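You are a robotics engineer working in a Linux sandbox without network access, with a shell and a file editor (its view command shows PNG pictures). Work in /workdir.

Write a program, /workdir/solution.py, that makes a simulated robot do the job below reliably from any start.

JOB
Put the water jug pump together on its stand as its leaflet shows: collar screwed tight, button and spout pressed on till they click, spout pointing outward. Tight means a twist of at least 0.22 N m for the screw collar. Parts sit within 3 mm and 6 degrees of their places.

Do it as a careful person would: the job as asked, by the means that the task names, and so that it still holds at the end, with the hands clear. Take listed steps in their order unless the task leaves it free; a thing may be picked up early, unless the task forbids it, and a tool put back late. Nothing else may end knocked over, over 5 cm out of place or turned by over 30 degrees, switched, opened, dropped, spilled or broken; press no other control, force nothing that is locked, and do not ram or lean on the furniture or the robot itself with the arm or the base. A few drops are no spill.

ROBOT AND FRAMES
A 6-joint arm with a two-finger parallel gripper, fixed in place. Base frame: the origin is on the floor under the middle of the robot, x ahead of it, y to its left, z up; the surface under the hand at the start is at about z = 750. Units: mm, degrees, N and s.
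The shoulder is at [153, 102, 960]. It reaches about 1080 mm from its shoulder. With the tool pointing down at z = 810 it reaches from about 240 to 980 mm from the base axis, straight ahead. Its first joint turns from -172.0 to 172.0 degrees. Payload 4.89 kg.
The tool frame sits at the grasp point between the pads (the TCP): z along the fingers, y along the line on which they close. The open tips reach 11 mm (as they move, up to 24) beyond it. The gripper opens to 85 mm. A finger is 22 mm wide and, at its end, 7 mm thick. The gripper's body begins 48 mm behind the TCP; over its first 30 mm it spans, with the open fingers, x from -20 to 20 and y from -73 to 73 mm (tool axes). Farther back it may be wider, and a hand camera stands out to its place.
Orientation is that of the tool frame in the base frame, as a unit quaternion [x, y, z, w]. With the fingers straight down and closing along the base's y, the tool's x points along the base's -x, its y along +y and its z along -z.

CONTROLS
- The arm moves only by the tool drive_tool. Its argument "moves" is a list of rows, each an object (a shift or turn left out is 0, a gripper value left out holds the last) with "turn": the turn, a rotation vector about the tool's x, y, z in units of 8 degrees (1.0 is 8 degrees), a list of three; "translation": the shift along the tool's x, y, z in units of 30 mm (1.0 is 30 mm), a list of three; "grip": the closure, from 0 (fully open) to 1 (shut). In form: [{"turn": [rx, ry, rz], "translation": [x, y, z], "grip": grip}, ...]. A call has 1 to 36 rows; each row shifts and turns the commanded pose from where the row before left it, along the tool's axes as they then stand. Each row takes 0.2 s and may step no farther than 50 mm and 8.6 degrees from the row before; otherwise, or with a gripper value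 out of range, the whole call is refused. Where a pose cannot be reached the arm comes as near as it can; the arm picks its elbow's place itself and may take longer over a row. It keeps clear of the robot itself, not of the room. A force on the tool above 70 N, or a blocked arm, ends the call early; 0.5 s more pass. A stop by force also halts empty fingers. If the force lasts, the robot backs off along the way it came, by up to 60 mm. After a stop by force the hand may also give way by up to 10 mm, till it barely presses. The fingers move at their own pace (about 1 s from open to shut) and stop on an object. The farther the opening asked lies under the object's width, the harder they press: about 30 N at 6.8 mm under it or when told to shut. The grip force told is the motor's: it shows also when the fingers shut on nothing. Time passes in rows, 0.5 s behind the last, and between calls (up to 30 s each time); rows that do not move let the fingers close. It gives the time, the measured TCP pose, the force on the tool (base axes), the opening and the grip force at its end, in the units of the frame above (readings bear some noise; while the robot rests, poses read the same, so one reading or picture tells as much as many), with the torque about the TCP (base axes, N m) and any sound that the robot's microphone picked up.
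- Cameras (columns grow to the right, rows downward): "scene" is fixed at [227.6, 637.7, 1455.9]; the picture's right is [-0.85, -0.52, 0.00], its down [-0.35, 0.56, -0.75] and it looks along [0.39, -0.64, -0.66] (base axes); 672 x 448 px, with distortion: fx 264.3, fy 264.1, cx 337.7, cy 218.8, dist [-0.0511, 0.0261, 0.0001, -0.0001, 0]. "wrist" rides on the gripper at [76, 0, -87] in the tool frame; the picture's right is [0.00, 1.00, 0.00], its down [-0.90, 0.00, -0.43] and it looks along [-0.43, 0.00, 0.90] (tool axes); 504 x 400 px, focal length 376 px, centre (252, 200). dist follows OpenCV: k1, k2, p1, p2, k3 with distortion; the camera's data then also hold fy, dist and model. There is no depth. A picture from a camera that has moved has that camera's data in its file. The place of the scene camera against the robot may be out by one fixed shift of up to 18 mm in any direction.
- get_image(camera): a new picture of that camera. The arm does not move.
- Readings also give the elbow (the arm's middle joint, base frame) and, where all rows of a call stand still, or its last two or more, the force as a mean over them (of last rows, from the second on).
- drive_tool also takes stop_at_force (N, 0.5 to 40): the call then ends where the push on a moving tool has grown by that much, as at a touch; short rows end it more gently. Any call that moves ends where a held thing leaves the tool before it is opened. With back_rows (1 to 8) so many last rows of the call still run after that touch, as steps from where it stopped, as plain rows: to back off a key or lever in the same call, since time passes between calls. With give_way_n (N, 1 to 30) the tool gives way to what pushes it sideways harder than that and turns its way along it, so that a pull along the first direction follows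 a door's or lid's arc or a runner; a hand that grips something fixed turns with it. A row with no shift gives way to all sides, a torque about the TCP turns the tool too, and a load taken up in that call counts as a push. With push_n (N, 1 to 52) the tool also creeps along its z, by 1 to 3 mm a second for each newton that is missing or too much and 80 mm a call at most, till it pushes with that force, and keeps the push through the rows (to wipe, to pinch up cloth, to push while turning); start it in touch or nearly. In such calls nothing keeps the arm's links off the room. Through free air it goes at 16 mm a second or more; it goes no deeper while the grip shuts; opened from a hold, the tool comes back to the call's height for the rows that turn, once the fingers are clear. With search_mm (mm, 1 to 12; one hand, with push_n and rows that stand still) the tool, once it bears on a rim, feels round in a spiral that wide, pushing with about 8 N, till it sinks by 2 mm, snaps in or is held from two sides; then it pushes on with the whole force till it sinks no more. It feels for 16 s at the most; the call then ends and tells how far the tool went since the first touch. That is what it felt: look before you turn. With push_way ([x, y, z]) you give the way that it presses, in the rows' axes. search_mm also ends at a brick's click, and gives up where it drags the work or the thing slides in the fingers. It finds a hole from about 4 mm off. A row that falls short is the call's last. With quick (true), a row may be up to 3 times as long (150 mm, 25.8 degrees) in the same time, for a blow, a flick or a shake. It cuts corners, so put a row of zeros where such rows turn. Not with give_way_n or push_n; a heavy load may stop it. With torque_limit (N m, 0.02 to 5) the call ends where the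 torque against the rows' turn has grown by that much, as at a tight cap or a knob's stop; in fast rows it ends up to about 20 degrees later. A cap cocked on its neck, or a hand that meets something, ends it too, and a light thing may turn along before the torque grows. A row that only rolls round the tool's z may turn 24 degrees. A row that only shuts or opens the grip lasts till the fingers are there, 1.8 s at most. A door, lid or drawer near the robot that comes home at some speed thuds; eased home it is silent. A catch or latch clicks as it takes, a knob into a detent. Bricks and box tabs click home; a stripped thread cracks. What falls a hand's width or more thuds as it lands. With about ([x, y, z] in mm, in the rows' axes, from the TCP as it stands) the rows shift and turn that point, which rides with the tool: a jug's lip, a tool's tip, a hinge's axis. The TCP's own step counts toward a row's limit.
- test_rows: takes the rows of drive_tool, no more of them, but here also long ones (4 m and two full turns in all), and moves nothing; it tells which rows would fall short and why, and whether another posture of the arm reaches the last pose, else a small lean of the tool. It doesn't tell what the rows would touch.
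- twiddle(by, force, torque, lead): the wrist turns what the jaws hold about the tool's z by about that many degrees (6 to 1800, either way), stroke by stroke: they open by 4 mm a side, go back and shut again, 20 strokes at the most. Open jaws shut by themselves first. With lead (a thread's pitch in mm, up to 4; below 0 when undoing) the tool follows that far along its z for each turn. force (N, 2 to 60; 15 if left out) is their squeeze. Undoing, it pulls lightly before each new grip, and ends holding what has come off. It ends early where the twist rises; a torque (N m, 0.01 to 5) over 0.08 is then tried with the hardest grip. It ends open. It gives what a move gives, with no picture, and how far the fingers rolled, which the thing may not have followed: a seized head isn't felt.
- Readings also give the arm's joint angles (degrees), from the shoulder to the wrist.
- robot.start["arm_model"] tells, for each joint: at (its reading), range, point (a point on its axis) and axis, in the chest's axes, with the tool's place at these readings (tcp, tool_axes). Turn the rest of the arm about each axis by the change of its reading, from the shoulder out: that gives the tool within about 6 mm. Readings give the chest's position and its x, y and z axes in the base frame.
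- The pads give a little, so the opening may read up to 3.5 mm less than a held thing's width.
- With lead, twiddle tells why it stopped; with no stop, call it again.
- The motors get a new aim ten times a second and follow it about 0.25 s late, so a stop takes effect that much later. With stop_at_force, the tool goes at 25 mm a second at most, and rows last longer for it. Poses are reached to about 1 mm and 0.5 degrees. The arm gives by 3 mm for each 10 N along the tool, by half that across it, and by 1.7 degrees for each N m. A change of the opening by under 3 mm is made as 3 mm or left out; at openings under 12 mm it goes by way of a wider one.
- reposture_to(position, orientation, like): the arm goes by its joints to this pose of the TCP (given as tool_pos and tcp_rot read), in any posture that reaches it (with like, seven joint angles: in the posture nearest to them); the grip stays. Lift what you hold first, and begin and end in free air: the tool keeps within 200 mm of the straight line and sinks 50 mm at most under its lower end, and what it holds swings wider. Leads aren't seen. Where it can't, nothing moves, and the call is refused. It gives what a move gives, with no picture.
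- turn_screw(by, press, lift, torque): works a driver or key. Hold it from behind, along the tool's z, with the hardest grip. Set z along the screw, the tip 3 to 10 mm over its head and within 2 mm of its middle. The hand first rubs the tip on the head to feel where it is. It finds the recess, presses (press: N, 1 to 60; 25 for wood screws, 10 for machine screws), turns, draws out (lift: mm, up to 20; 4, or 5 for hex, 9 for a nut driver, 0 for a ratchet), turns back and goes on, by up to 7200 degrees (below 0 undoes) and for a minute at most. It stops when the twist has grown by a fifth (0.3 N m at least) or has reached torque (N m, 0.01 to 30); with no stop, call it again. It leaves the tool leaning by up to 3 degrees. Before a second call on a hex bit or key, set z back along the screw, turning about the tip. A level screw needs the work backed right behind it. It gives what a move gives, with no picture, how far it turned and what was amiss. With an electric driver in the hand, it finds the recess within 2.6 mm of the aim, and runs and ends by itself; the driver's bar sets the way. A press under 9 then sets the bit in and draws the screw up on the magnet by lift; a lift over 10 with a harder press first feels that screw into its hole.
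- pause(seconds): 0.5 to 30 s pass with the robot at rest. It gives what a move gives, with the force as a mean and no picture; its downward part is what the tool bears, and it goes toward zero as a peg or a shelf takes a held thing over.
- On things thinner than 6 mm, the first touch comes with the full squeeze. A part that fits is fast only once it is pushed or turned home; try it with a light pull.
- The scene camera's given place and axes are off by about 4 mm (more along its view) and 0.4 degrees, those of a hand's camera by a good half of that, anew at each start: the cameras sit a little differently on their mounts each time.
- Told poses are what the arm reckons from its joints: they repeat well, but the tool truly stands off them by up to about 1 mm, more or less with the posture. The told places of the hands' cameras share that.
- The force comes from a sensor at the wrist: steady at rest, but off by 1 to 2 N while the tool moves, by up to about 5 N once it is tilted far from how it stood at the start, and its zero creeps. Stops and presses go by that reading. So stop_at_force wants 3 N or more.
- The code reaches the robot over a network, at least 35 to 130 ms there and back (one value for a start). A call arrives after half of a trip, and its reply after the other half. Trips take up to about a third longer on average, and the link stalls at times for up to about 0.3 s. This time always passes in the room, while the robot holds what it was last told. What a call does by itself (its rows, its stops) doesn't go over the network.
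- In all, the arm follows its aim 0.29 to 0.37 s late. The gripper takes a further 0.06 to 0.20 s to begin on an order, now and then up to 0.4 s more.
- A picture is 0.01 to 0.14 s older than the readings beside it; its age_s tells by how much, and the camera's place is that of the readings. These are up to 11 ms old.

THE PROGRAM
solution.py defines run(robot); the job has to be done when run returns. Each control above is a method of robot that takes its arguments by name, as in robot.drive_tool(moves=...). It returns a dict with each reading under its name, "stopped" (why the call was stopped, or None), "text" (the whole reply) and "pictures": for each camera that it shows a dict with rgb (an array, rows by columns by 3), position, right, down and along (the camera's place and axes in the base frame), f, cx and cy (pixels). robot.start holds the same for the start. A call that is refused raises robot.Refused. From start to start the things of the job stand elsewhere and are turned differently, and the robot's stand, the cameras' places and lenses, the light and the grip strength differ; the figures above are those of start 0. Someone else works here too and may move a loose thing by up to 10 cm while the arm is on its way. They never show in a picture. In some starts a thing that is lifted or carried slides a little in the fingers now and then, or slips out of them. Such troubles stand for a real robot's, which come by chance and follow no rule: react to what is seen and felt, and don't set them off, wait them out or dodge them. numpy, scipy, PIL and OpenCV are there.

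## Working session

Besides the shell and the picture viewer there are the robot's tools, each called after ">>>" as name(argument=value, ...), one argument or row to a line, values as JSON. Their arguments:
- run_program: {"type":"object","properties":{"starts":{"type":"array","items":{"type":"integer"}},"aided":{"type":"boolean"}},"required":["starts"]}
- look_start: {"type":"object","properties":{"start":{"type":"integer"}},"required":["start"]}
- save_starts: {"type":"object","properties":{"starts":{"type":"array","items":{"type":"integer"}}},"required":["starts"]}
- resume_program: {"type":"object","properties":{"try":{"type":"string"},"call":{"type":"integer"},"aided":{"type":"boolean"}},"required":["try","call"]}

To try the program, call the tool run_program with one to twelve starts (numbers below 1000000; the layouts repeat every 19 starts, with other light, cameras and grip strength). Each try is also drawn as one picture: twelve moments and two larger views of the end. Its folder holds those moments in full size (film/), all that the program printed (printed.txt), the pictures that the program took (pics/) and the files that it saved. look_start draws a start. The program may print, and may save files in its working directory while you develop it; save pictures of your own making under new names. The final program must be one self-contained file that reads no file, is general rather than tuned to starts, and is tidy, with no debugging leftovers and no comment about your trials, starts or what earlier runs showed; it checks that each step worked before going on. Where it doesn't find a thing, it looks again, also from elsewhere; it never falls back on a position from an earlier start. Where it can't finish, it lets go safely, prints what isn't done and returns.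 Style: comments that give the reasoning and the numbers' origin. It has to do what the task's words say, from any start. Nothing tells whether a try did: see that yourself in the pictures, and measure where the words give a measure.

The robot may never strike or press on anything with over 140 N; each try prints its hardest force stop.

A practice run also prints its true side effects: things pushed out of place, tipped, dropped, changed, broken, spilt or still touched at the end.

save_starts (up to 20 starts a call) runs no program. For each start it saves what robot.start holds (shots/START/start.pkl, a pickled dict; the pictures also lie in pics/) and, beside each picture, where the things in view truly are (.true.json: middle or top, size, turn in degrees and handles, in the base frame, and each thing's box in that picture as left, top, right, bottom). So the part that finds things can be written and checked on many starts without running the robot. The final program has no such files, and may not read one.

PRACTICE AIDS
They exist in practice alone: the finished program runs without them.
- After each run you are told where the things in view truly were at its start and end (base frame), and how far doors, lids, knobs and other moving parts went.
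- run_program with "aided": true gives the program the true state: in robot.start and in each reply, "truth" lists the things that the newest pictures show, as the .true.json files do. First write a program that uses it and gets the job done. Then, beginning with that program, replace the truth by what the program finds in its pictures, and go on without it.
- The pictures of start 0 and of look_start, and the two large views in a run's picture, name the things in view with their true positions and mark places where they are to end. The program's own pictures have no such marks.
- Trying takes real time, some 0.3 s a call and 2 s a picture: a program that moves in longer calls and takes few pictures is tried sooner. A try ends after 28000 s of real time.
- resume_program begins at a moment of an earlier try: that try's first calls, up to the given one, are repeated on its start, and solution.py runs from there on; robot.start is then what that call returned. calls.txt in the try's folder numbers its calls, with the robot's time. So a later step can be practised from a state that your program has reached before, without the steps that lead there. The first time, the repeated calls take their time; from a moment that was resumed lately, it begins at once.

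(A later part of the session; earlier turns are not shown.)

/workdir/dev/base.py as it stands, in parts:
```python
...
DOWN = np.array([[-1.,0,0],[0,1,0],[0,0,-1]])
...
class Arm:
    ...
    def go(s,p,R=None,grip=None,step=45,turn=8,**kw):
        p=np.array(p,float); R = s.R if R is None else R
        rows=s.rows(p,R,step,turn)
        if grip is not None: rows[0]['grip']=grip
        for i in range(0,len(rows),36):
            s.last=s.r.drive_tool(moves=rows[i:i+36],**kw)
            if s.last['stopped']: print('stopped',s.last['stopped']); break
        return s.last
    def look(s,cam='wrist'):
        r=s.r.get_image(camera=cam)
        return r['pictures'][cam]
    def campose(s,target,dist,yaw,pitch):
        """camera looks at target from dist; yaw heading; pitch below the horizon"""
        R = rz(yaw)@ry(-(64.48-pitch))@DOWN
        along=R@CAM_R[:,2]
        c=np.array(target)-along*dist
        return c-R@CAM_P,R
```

>>> run_program(
  starts=[1],
  aided=true,
)

```text
start 1: the program ran to its end; ended at 12 s after 15 calls; force stops 0; side effects: none; picture: runs/003_start1/film.png
truly, at the start (base frame, mm): pump stand middle [686.0, 79.0, 790.0], turned -98.0 degrees; neck bung middle [527.0, 85.0, 758.0], turned 107.0 degrees; pump body middle [650.0, 383.0, 786.0], turned 101.0 degrees; riser tube middle [555.0, 217.0, 784.0], turned 100.0 degrees; valve ring middle [497.0, 236.0, 757.0], turned 24.0 degrees; pump spring middle [895.0, 406.0, 782.0], turned 128.0 degrees; pump bellows middle [483.0, -38.0, 782.0], turned 11.0 degrees; screw collar middle [651.0, -294.0, 764.0], turned 93.0 degrees; press button middle [891.0, -312.0, 759.0], turned -65.0 degrees; pump spout middle [712.0, -207.0, 808.0], turned -93.0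 degrees; pump parts board middle [665.0, 315.0, 770.0], turned -90.0 degrees; pump leaflet middle [893.0, 68.0, 883.0], turned -90.0 degrees
truly, at the end (base frame, mm): pump stand middle [686.0, 79.0, 790.0], turned -98.0 degrees; neck bung middle [527.0, 85.0, 758.0], turned 107.0 degrees; pump body middle [650.0, 383.0, 786.0], turned 101.0 degrees; riser tube middle [555.0, 217.0, 784.0], turned 100.0 degrees; valve ring middle [497.0, 236.0, 757.0], turned 24.0 degrees; pump spring middle [895.0, 406.0, 782.0], turned 128.0 degrees; pump bellows middle [483.0, -38.0, 782.0], turned 11.0 degrees; screw collar middle [651.0, -294.0, 764.0], turned 93.0 degrees; press button middle [891.0, -312.0, 759.0], turned -65.0 degrees; pump spout middle [712.0, -207.0, 808.0], turned -93.0 degrees; pump leaflet middle [893.0, 68.0, 883.0], turned -90.0 degrees; spout board middle [659.0, -170.0, 764.0], turned -93.0 degrees; pump parts board middle [665.0, 315.0, 770.0], turned -90.0 degrees
clock: 0.0
tool_pos: [530.1, 182.4, 1028.0]
tcp_rot: [0.0, 1.0, 0.0, 0.0]
wrist_force: [0.0, 0.0, 0.0]
ft_torque: [0.0, 0.0, 0.0]
finger_gap: 85.1
gripper_force: 0.1
joint angles: [5.8, 1.5, 0.0, 105.5, 107.0, 90.0, 5.8]
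elbow: [71.1, 8.2, 1385.0]
chest position: [0.1, -0.1, 960.1]
chest axes: [[1.0, 0.0, 0.0], [0.0, 1.0, 0.0], [0.0, 0.0, 1.0]]
dict_keys(['stopped', 'text', 'clock', 'tool_pos', 'tcp_rot', 'wrist_force', 'ft_torque', 'finger_gap', 'gripper_force', 'joint angles', 'elbow', 'chest position', 'chest axes', 'truth', 'pictures', 'arm_model'])
clock: 1.4
tool_pos: [499.9, 68.0, 1100.0]
tcp_rot: [0.0, 1.0, 0.002, 0.0]
wrist_force: [0.2, 0.4, -0.4]
ft_torque: [-0.07, 0.04, 0.0]
finger_gap: 85.1
gripper_force: 0.0
joint angles: [-8.8, -8.9, 0.0, 104.4, 95.5, 89.8, -8.8]
elbow: [-4.1, 17.0, 1380.0]
joints allow a turn about the tool's z of: [180.0, -160.0]
chest position: [0.1, -0.1, 960.1]
chest axes: [[1.0, 0.0, 0.0], [0.0, 1.0, 0.0], [0.0, 0.0, 1.0]]
dict_keys(['stopped', 'text', 'clock', 'tool_pos', 'tcp_rot', 'wrist_force', 'ft_torque', 'finger_gap', 'gripper_force', 'joint angles', 'elbow', "joints allow a turn about the tool's z of", 'chest position', 'chest axes', 'truth', 'pictures']) dict_keys([])
[ 644.44411798   68.         1033.24485319]
[ 822.52004366  208.         1021.38838901] [822.6, 207.6, 1022.0] None
[776.52004366 208.         906.38838901] [776.9, 209.0, 906.2] None
[ 822.52004366   68.         1021.38838901] [822.1, 68.0, 1022.4] None
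[776.52004366  68.         906.38838901] [776.1, 67.6, 906.5] None
[ 822.52004366  -72.         1021.38838901] [822.9, -72.3, 1020.9] None
[776.52004366 -72.         906.38838901] [776.9, -71.4, 906.1] None
```

```bash
cd /workdir; ls -R runs/003_start1; cat runs/003_start1/calls.txt; cat > dev/sheet.py <<'E'
import sys,cv2,numpy as np
# sheet.py out cols scale files...
out,cols,sc=sys.argv[1],int(sys.argv[2]),float(sys.argv[3])
ims=[]
for f in sys.argv[4:]:
    rot=f.endswith('@r')
    im=cv2.imread(f[:-2] if rot else f)
    if rot: im=im[::-1,::-1].copy()
    im=cv2.resize(im,None,fx=sc,fy=sc,interpolation=cv2.INTER_CUBIC if sc>1 else cv2.INTER_AREA)
    cv2.putText(im,'/'.join(f.split('/')[-3::2]),(3,12),0,0.4,(0,255,255),1)
    ims.append(im)
h=max(i.shape[0] for i in ims); w=max(i.shape[1] for i in ims)
rows=(len(ims)+cols-1)//cols
S=np.zeros((rows*h,cols*w,3),np.uint8)
for k,i in enumerate(ims): S[k//cols*h:k//cols*h+i.shape[0],k%cols*w:k%cols*w+i.shape[1]]=i
cv2.imwrite(out,S)
E
python3 dev/sheet.py pics/a.png 3 1.3 $(for f in runs/003_start1/pics/*wrist.png; do echo $f@r; done | tail -7)
```

```text
runs/003_start1:
calls.txt
film
film.png
pics
printed.txt
solution.py

runs/003_start1/film:
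00_0s.png
01_0s.png
02_6s.png
03_6s.png
04_6s.png
05_6s.png
06_12s.png
07_12s.png
08_12s.png
09_12s.png
10_12s.png
11_12s.png

runs/003_start1/pics:
000_scene.json
000_scene.png
000_wrist.json
000_wrist.png
003_wrist.json
003_wrist.png
005_wrist.json
005_wrist.png
008_wrist.json
008_wrist.png
010_wrist.json
010_wrist.png
012_wrist.json
012_wrist.png
014_wrist.json
014_wrist.png
017_wrist.json
017_wrist.png
1 1.4 s drive_tool
2 3.0 s drive_tool
3 3.1 s get_image
4 4.9 s drive_tool
5 5.0 s get_image
6 6.2 s drive_tool
7 6.3 s get_image
8 7.9 s drive_tool
9 8.0 s get_image
10 9.2 s drive_tool
11 9.3 s get_image
12 10.9 s drive_tool
13 11.0 s get_image
14 12.2 s drive_tool
15 12.3 s get_image
```

View /workdir/pics/a.png

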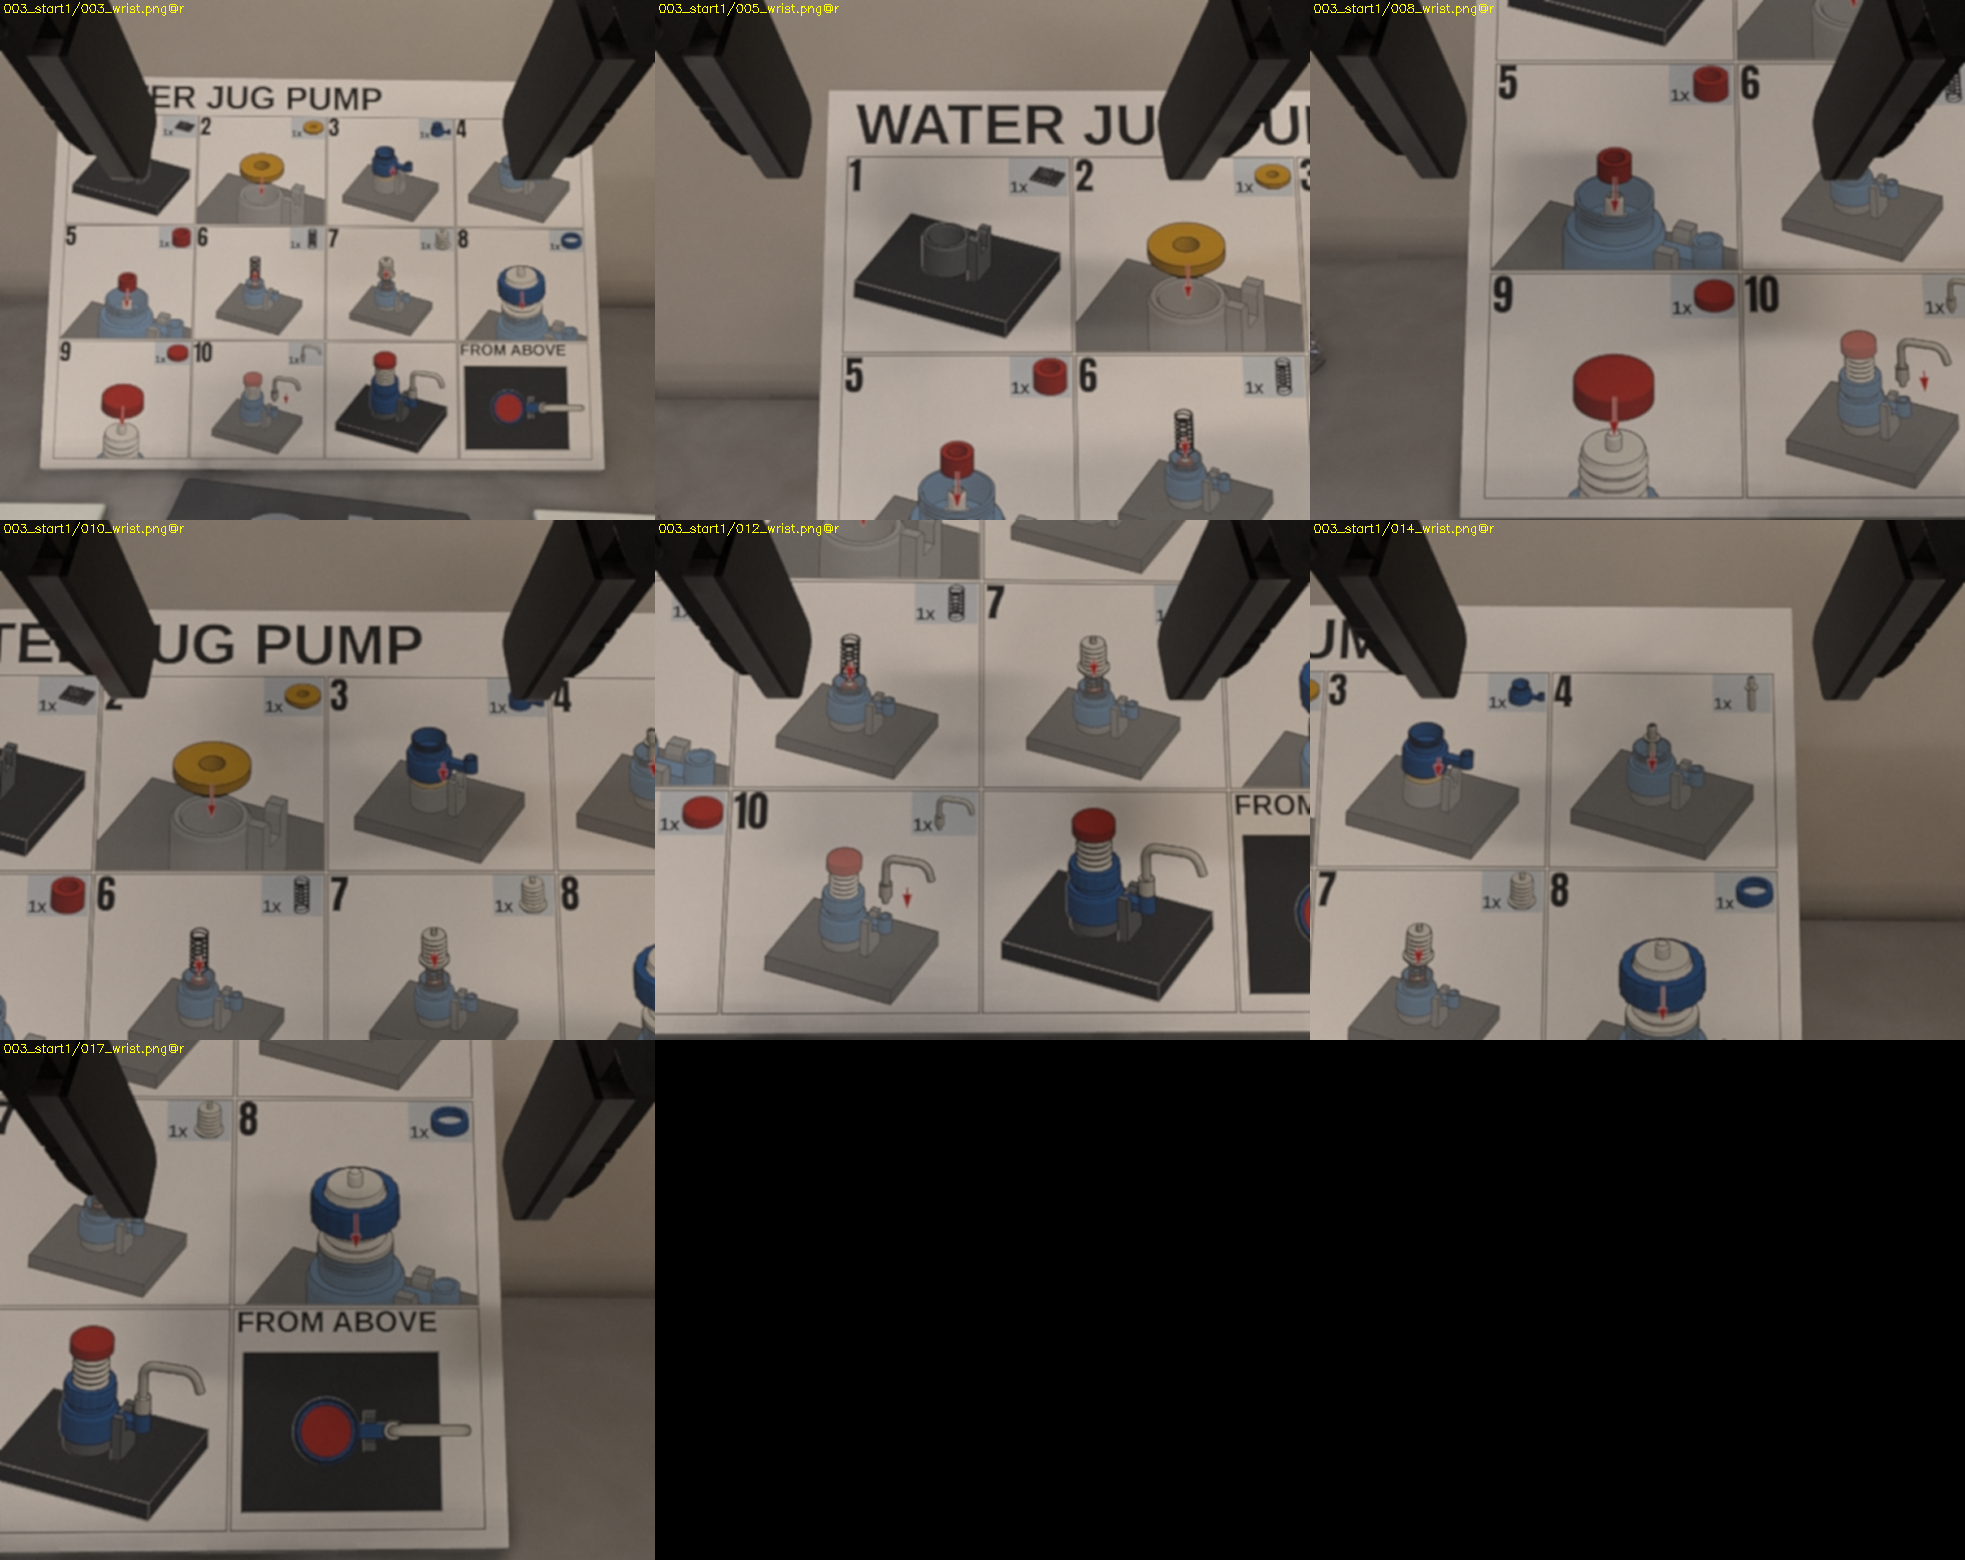

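```bash
cd /workdir; cat > dev/p1.py <<'E'
def run(robot):
    a=Arm(robot)
    print(robot.start['truth'])
    T={t['name']:t for t in robot.start['truth']} if isinstance(robot.start['truth'],list) else {t['name']:t for t in robot.start['truth']['things']}
    S={}
    for n in ['pump stand','neck bung','pump body','riser tube','valve ring','pump spring','pump bellows','screw collar','press button','pump spout']:
        c=np.array(T[n]['centre'],float)
        if n=='pump stand': c+=[0,0,15]
        a.go([a.p[0],a.p[1],980],DOWN)
        a.go([c[0]-50,c[1],980],DOWN)
        for k,(d,yaw,pitch) in enumerate([(175,0,88),(175,0,60),(170,0,38),(170,70,38),(170,-70,38)]):
            if n=='pump stand': d+=25
            p,R=a.campose(c,d,yaw,pitch)
            print(n,k,p.round())
            if p[2]<c[2]+T[n]['size'][2]/2+15: print('skip'); continue
            if k>2: a.go(a.p+[0,0,60]); a.go(p+[0,0,60],R)
            a.go(p,R,stop_at_force=None) if 0 else a.go(p,R)
            S[n,k]=a.look()
            cv2.imwrite('v_%s_%d.png'%(n.replace(' ','_'),k),S[n,k]['rgb'][:,:,::-1])
    pickle.dump(S,open('views.pkl','wb'))
E
cat dev/base.py dev/p1.py > solution.py
```

```text
(no output)
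```

>>> run_program(
  starts=[1],
  aided=true,
)

```text
start 1: the program ran to its end; ended at 198 s after 160 calls; force stops 0; side effects: none; picture: runs/004_start1/film.png
truly, at the start (base frame, mm): pump stand middle [686.0, 79.0, 790.0], turned -98.0 degrees; neck bung middle [527.0, 85.0, 758.0], turned 107.0 degrees; pump body middle [650.0, 383.0, 786.0], turned 101.0 degrees; riser tube middle [555.0, 217.0, 784.0], turned 100.0 degrees; valve ring middle [497.0, 236.0, 757.0], turned 24.0 degrees; pump spring middle [895.0, 406.0, 782.0], turned 128.0 degrees; pump bellows middle [483.0, -38.0, 782.0], turned 11.0 degrees; screw collar middle [651.0, -294.0, 764.0], turned 93.0 degrees; press button middle [891.0, -312.0, 759.0], turned -65.0 degrees; pump spout middle [712.0, -207.0, 808.0], turned -93.0 degrees; pump parts board middle [665.0, 315.0, 770.0], turned -90.0 degrees; pump leaflet middle [893.0, 68.0, 883.0], turned -90.0 degrees
truly, at the end (base frame, mm): pump stand middle [686.0, 79.0, 790.0], turned -98.0 degrees; neck bung middle [527.0, 85.0, 758.0], turned 107.0 degrees; pump body middle [650.0, 383.0, 786.0], turned 101.0 degrees; riser tube middle [555.0, 217.0, 784.0], turned 100.0 degrees; valve ring middle [497.0, 236.0, 757.0], turned 24.0 degrees; pump spring middle [895.0, 406.0, 782.0], turned 128.0 degrees; pump bellows middle [483.0, -38.0, 782.0], turned 11.0 degrees; screw collar middle [651.0, -294.0, 764.0], turned 93.0 degrees; press button middle [891.0, -312.0, 759.0], turned -65.0 degrees; pump spout middle [712.0, -207.0, 808.0], turned -93.0 degrees; spout board middle [659.0, -170.0, 764.0], turned -93.0 degrees; pump leaflet middle [893.0, 68.0, 883.0], turned -90.0 degrees
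 30.0, 65.0], 'yaw': 128.0, 'tilt': 0, 'foot_top_z': [750.0, 815.0]}, {'name': 'pump bellows', 'centre': [483.0, -38.0, 782.0], 'size': [49.0, 49.0, 64.0], 'yaw': 11.0, 'tilt': 0, 'foot_top_z': [750.0, 814.0]}, {'name': 'screw collar', 'centre': [651.0, -294.0, 764.0], 'size': [59.0, 59.0, 20.0], 'yaw': 93.0, 'tilt': 9, 'foot_top_z': [750.0, 779.0]}, {'name': 'press button', 'centre': [891.0, -312.0, 759.0], 'size': [49.0, 49.0, 19.0], 'yaw': -65.0, 'tilt': 0, 'foot_top_z': [750.0, 769.0]}, {'name': 'pump spout', 'centre': [712.0, -207.0, 808.0], 'size': [84.0, 18.0, 87.0], 'yaw': -93.0, 'tilt': 2, 'foot_top_z': [763.0, 854.0]}, {'name': 'pump parts board', 'centre': [665.0, 315.0, 770.0], 'size': [200.0, 200.0, 40.0], 'yaw': -90.0, 'tilt': 0, 'foot_top_z': [750.0, 790.0]}, {'name': 'pump leaflet', 'centre': [893.0, 68.0, 883.0], 'size': [420.0, 193.0, 265.0], 'yaw': -90.0, 'tilt': 0, 'foot_top_z': [750.0, 1015.0]}]
pump stand 0 [714.  79. 895.]
pump stand 1 [669.  79. 897.]
pump stand 2 [639.  79. 881.]
pump stand 3 [670.  35. 881.]
pump stand 4 [670. 123. 881.]
neck bung 0 [556.  85. 823.]
neck bung 1 [522.  85. 829.]
neck bung 2 [500.  85. 819.]
neck bung 3 [518.  59. 819.]
neck bung 4 [518. 111. 819.]
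pump body 0 [679. 383. 851.]
pump body 1 [645. 383. 857.]
pump body 2 [623. 383. 847.]
pump body 3 [641. 357. 847.]
pump body 4 [641. 409. 847.]
riser tube 0 [584. 217. 849.]
riser tube 1 [550. 217. 855.]
riser tube 2 [528. 217. 845.]
riser tube 3 [546. 191. 845.]
riser tube 4 [546. 243. 845.]
valve ring 0 [526. 236. 822.]
valve ring 1 [492. 236. 828.]
valve ring 2 [470. 236. 818.]
valve ring 3 [488. 210. 818.]
valve ring 4 [488. 262. 818.]
pump spring 0 [924. 406. 847.]
pump spring 1 [890. 406. 853.]
pump spring 2 [868. 406. 843.]
pump spring 3 [886. 380. 843.]
pump spring 4 [886. 432. 843.]
pump bellows 0 [512. -38. 847.]
pump bellows 1 [478. -38. 853.]
pump bellows 2 [456. -38. 843.]
pump bellows 3 [474. -64. 843.]
pump bellows 4 [474. -12. 843.]
screw collar 0 [ 680. -294.  829.]
screw collar 1 [ 646. -294.  835.]
screw collar 2 [ 624. -294.  825.]
screw collar 3 [ 642. -320.  825.]
screw collar 4 [ 642. -268.  825.]
press button 0 [ 920. -312.  824.]
press button 1 [ 886. -312.  830.]
press button 2 [ 864. -312.  820.]
press button 3 [ 882. -338.  820.]
press button 4 [ 882. -286.  820.]
pump spout 0 [ 741. -207.  873.]
pump spout 1 [ 707. -207.  879.]
pump spout 2 [ 685. -207.  869.]
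pump spout 3 [ 703. -233.  869.]
pump spout 4 [ 703. -181.  869.]
```

```bash
cd /workdir; ls runs/004_start1; cat > dev/crop.py <<'E'
import sys,cv2,numpy as np
out=sys.argv[1]; names=sys.argv[3:]; d=sys.argv[2]
rows=[]
for n in names:
    r=[]
    for k in range(5):
        im=cv2.imread(f'{d}/v_{n}_{k}.png')[::-1,::-1]
        h=130
        c=im[200-h:200+h,252-h:252+h]
        c=(255*(c/255.)**0.7).astype(np.uint8)
        r.append(cv2.resize(c,None,fx=1.5,fy=1.5,interpolation=cv2.INTER_CUBIC))
    rows.append(np.hstack(r))
cv2.imwrite(out,np.vstack(rows))
E
python3 dev/crop.py pics/a.png runs/004_start1 pump_stand neck_bung pump_body riser_tube;python3 dev/crop.py pics/b.png runs/004_start1 valve_ring pump_spring pump_bellows; python3 dev/crop.py pics/c.png runs/004_start1 screw_collar press_button pump_spout
```

```text
calls.txt
film
film.png
pics
printed.txt
solution.py
v_neck_bung_0.png
v_neck_bung_1.png
v_neck_bung_2.png
v_neck_bung_3.png
v_neck_bung_4.png
v_press_button_0.png
v_press_button_1.png
v_press_button_2.png
v_press_button_3.png
v_press_button_4.png
v_pump_bellows_0.png
v_pump_bellows_1.png
v_pump_bellows_2.png
v_pump_bellows_3.png
v_pump_bellows_4.png
v_pump_body_0.png
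v_pump_body_1.png
v_pump_body_2.png
v_pump_body_3.png
v_pump_body_4.png
v_pump_spout_0.png
v_pump_spout_1.png
v_pump_spout_2.png
v_pump_spout_3.png
v_pump_spout_4.png
v_pump_spring_0.png
v_pump_spring_1.png
v_pump_spring_2.png
v_pump_spring_3.png
v_pump_spring_4.png
v_pump_stand_0.png
v_pump_stand_1.png
v_pump_stand_2.png
v_pump_stand_3.png
v_pump_stand_4.png
v_riser_tube_0.png
v_riser_tube_1.png
v_riser_tube_2.png
v_riser_tube_3.png
v_riser_tube_4.png
v_screw_collar_0.png
v_screw_collar_1.png
v_screw_collar_2.png
v_screw_collar_3.png
v_screw_collar_4.png
v_valve_ring_0.png
v_valve_ring_1.png
v_valve_ring_2.png
v_valve_ring_3.png
v_valve_ring_4.png
views.pkl
```

View /workdir/pics/a.png

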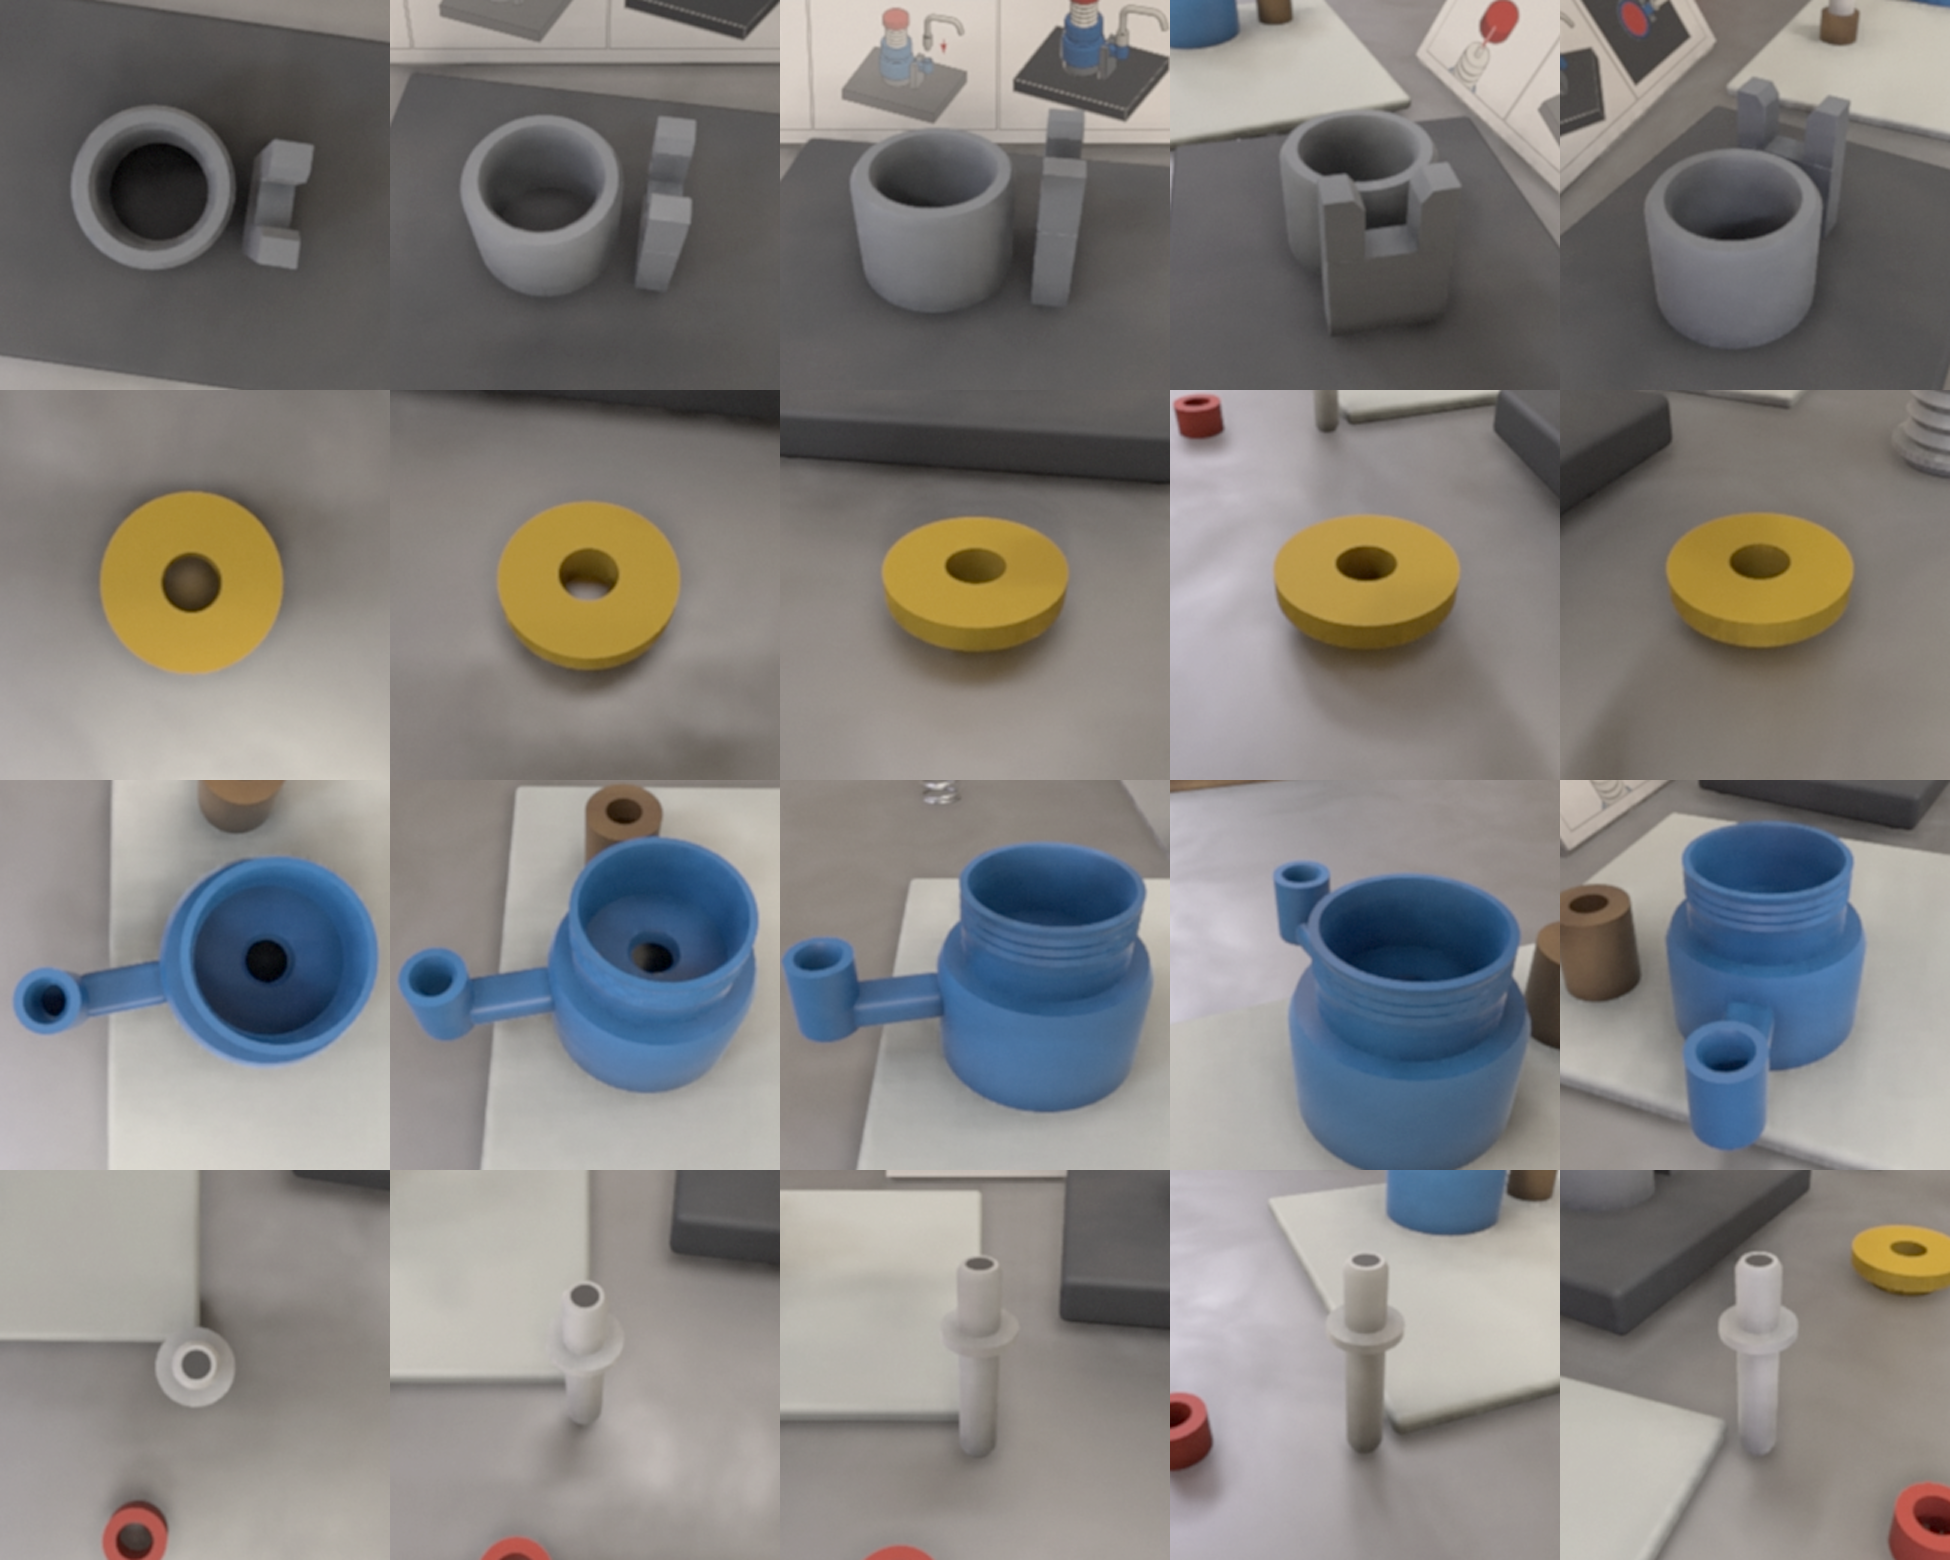

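View /workdir/pics/b.png

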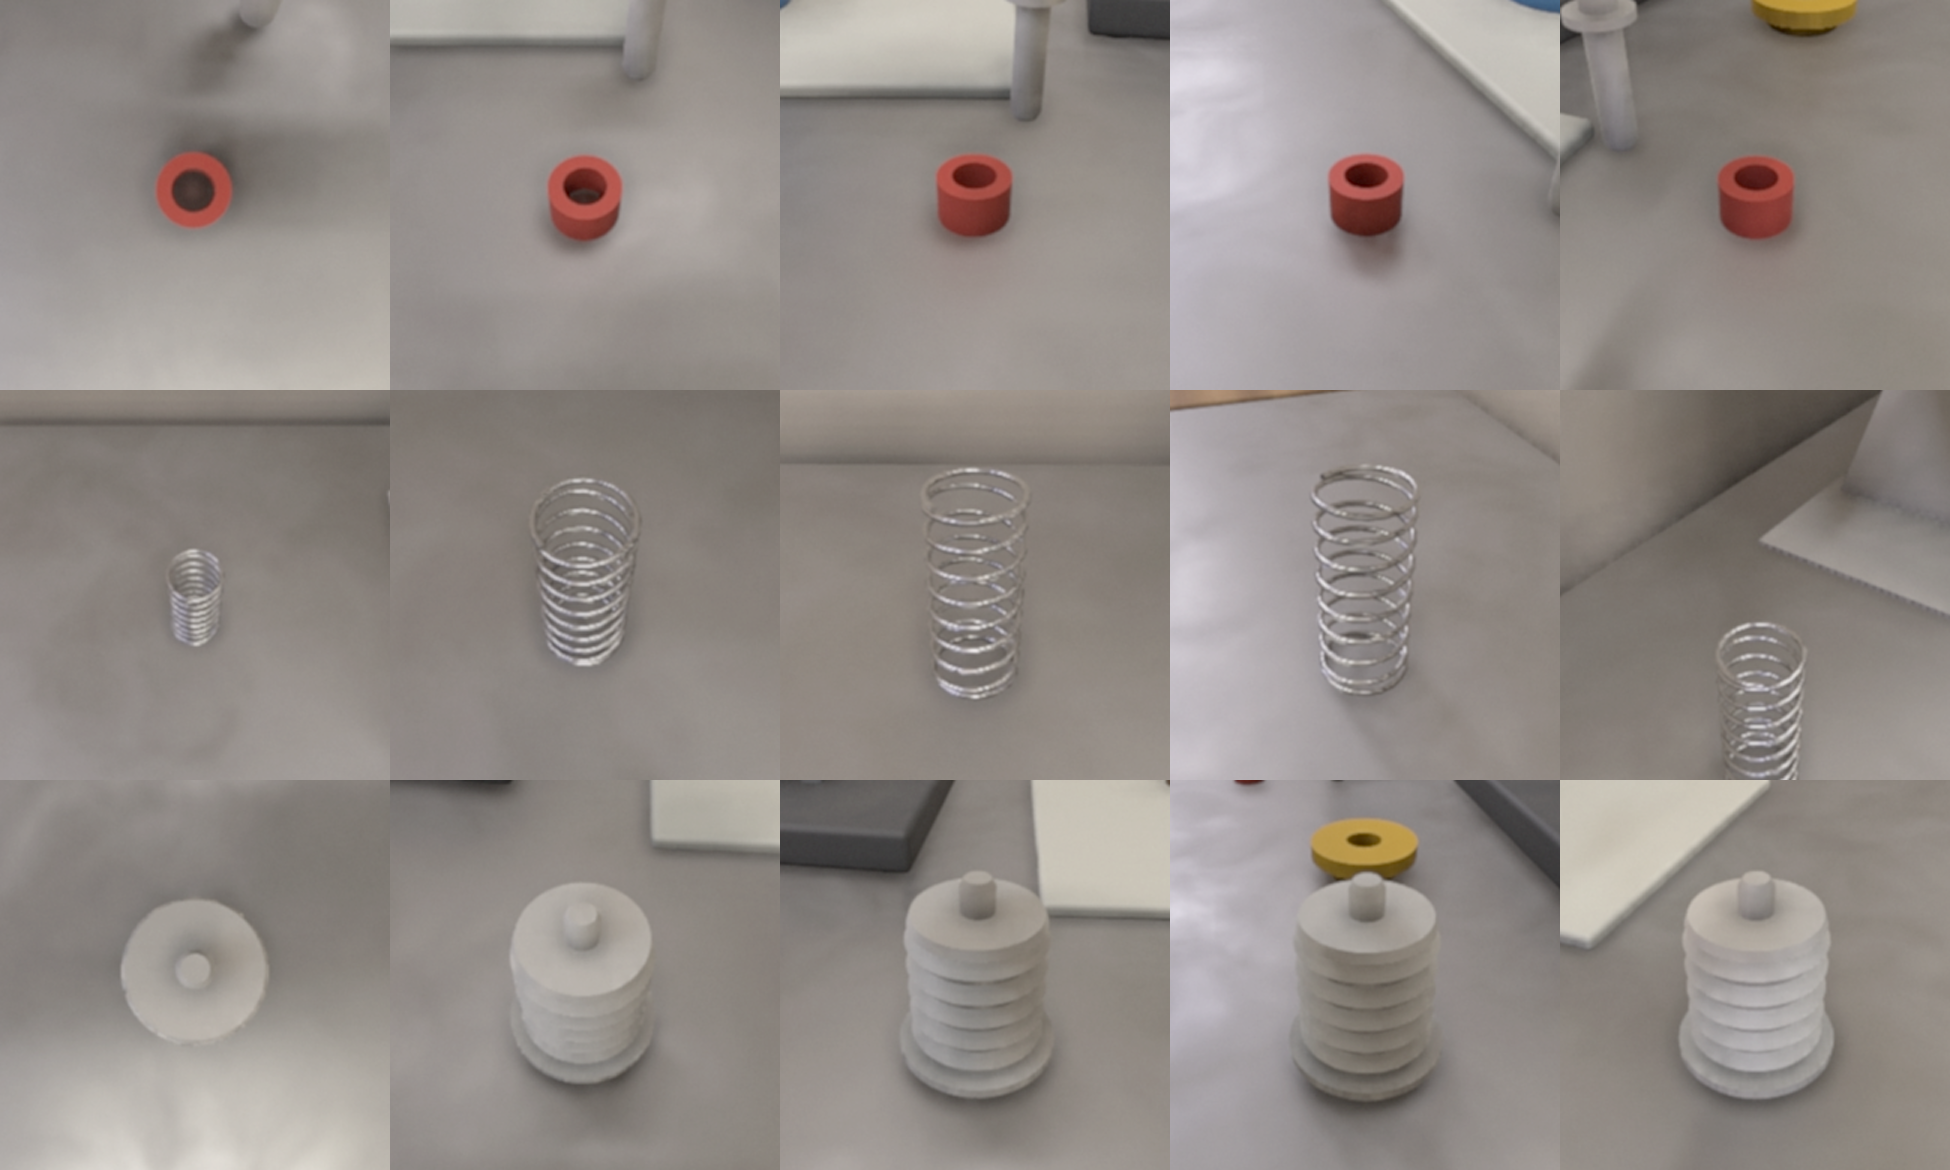

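View /workdir/pics/c.png

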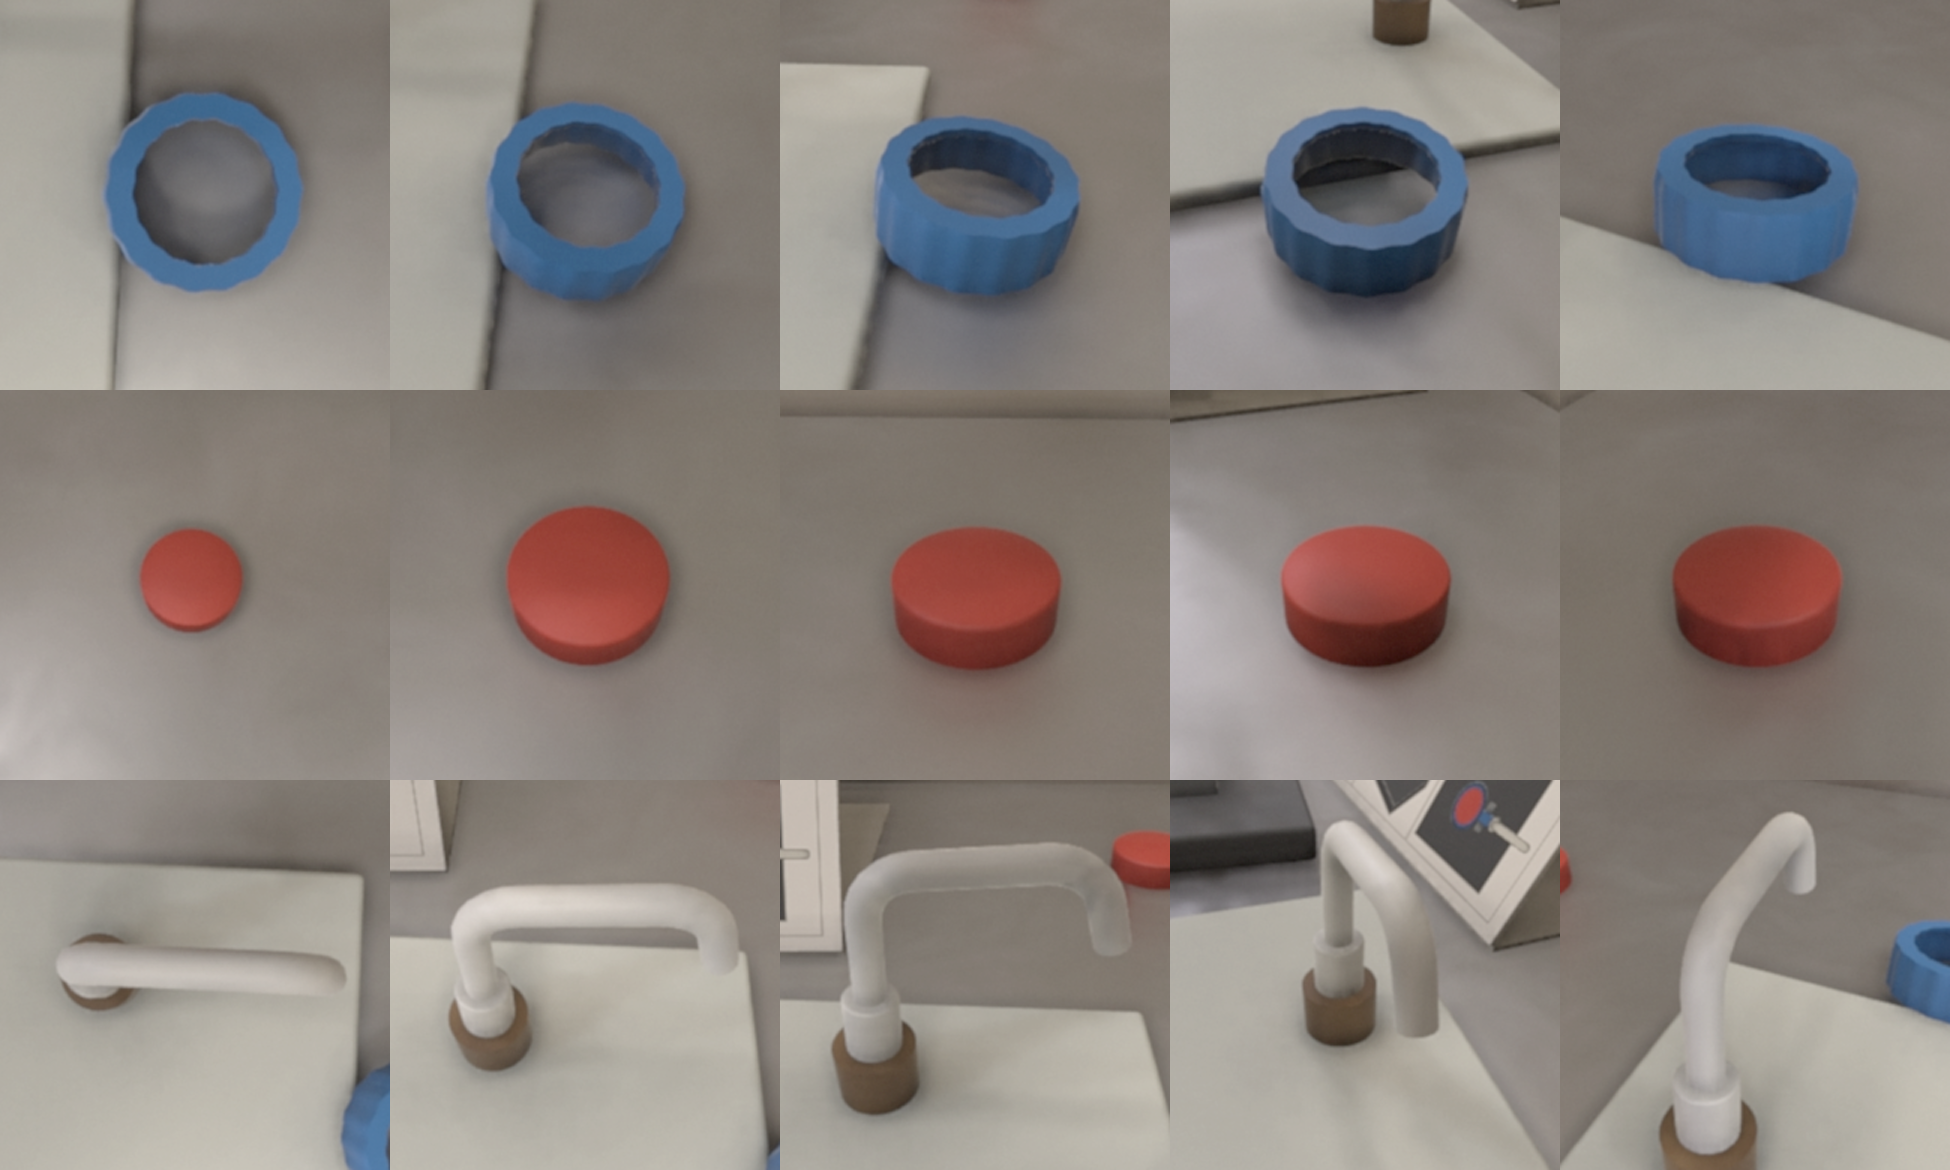

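```bash
cd /workdir; python3 dev/sheet.py pics/a.png 3 1 $(for s in 0 2 3 4 5 6 7 8 9; do echo shots/$s/pics/000_scene.png; done); python3 dev/sheet.py pics/b.png 3 1 $(for s in 10 11 12 13 14 15 16 17 18; do echo shots/$s/pics/000_scene.png; done); python3 dev/sheet.py pics/c.png 5 0.8 $(for s in $(seq 0 18); do echo shots/$s/pics/000_wrist.png@r; done)
```

```text
(no output)
```

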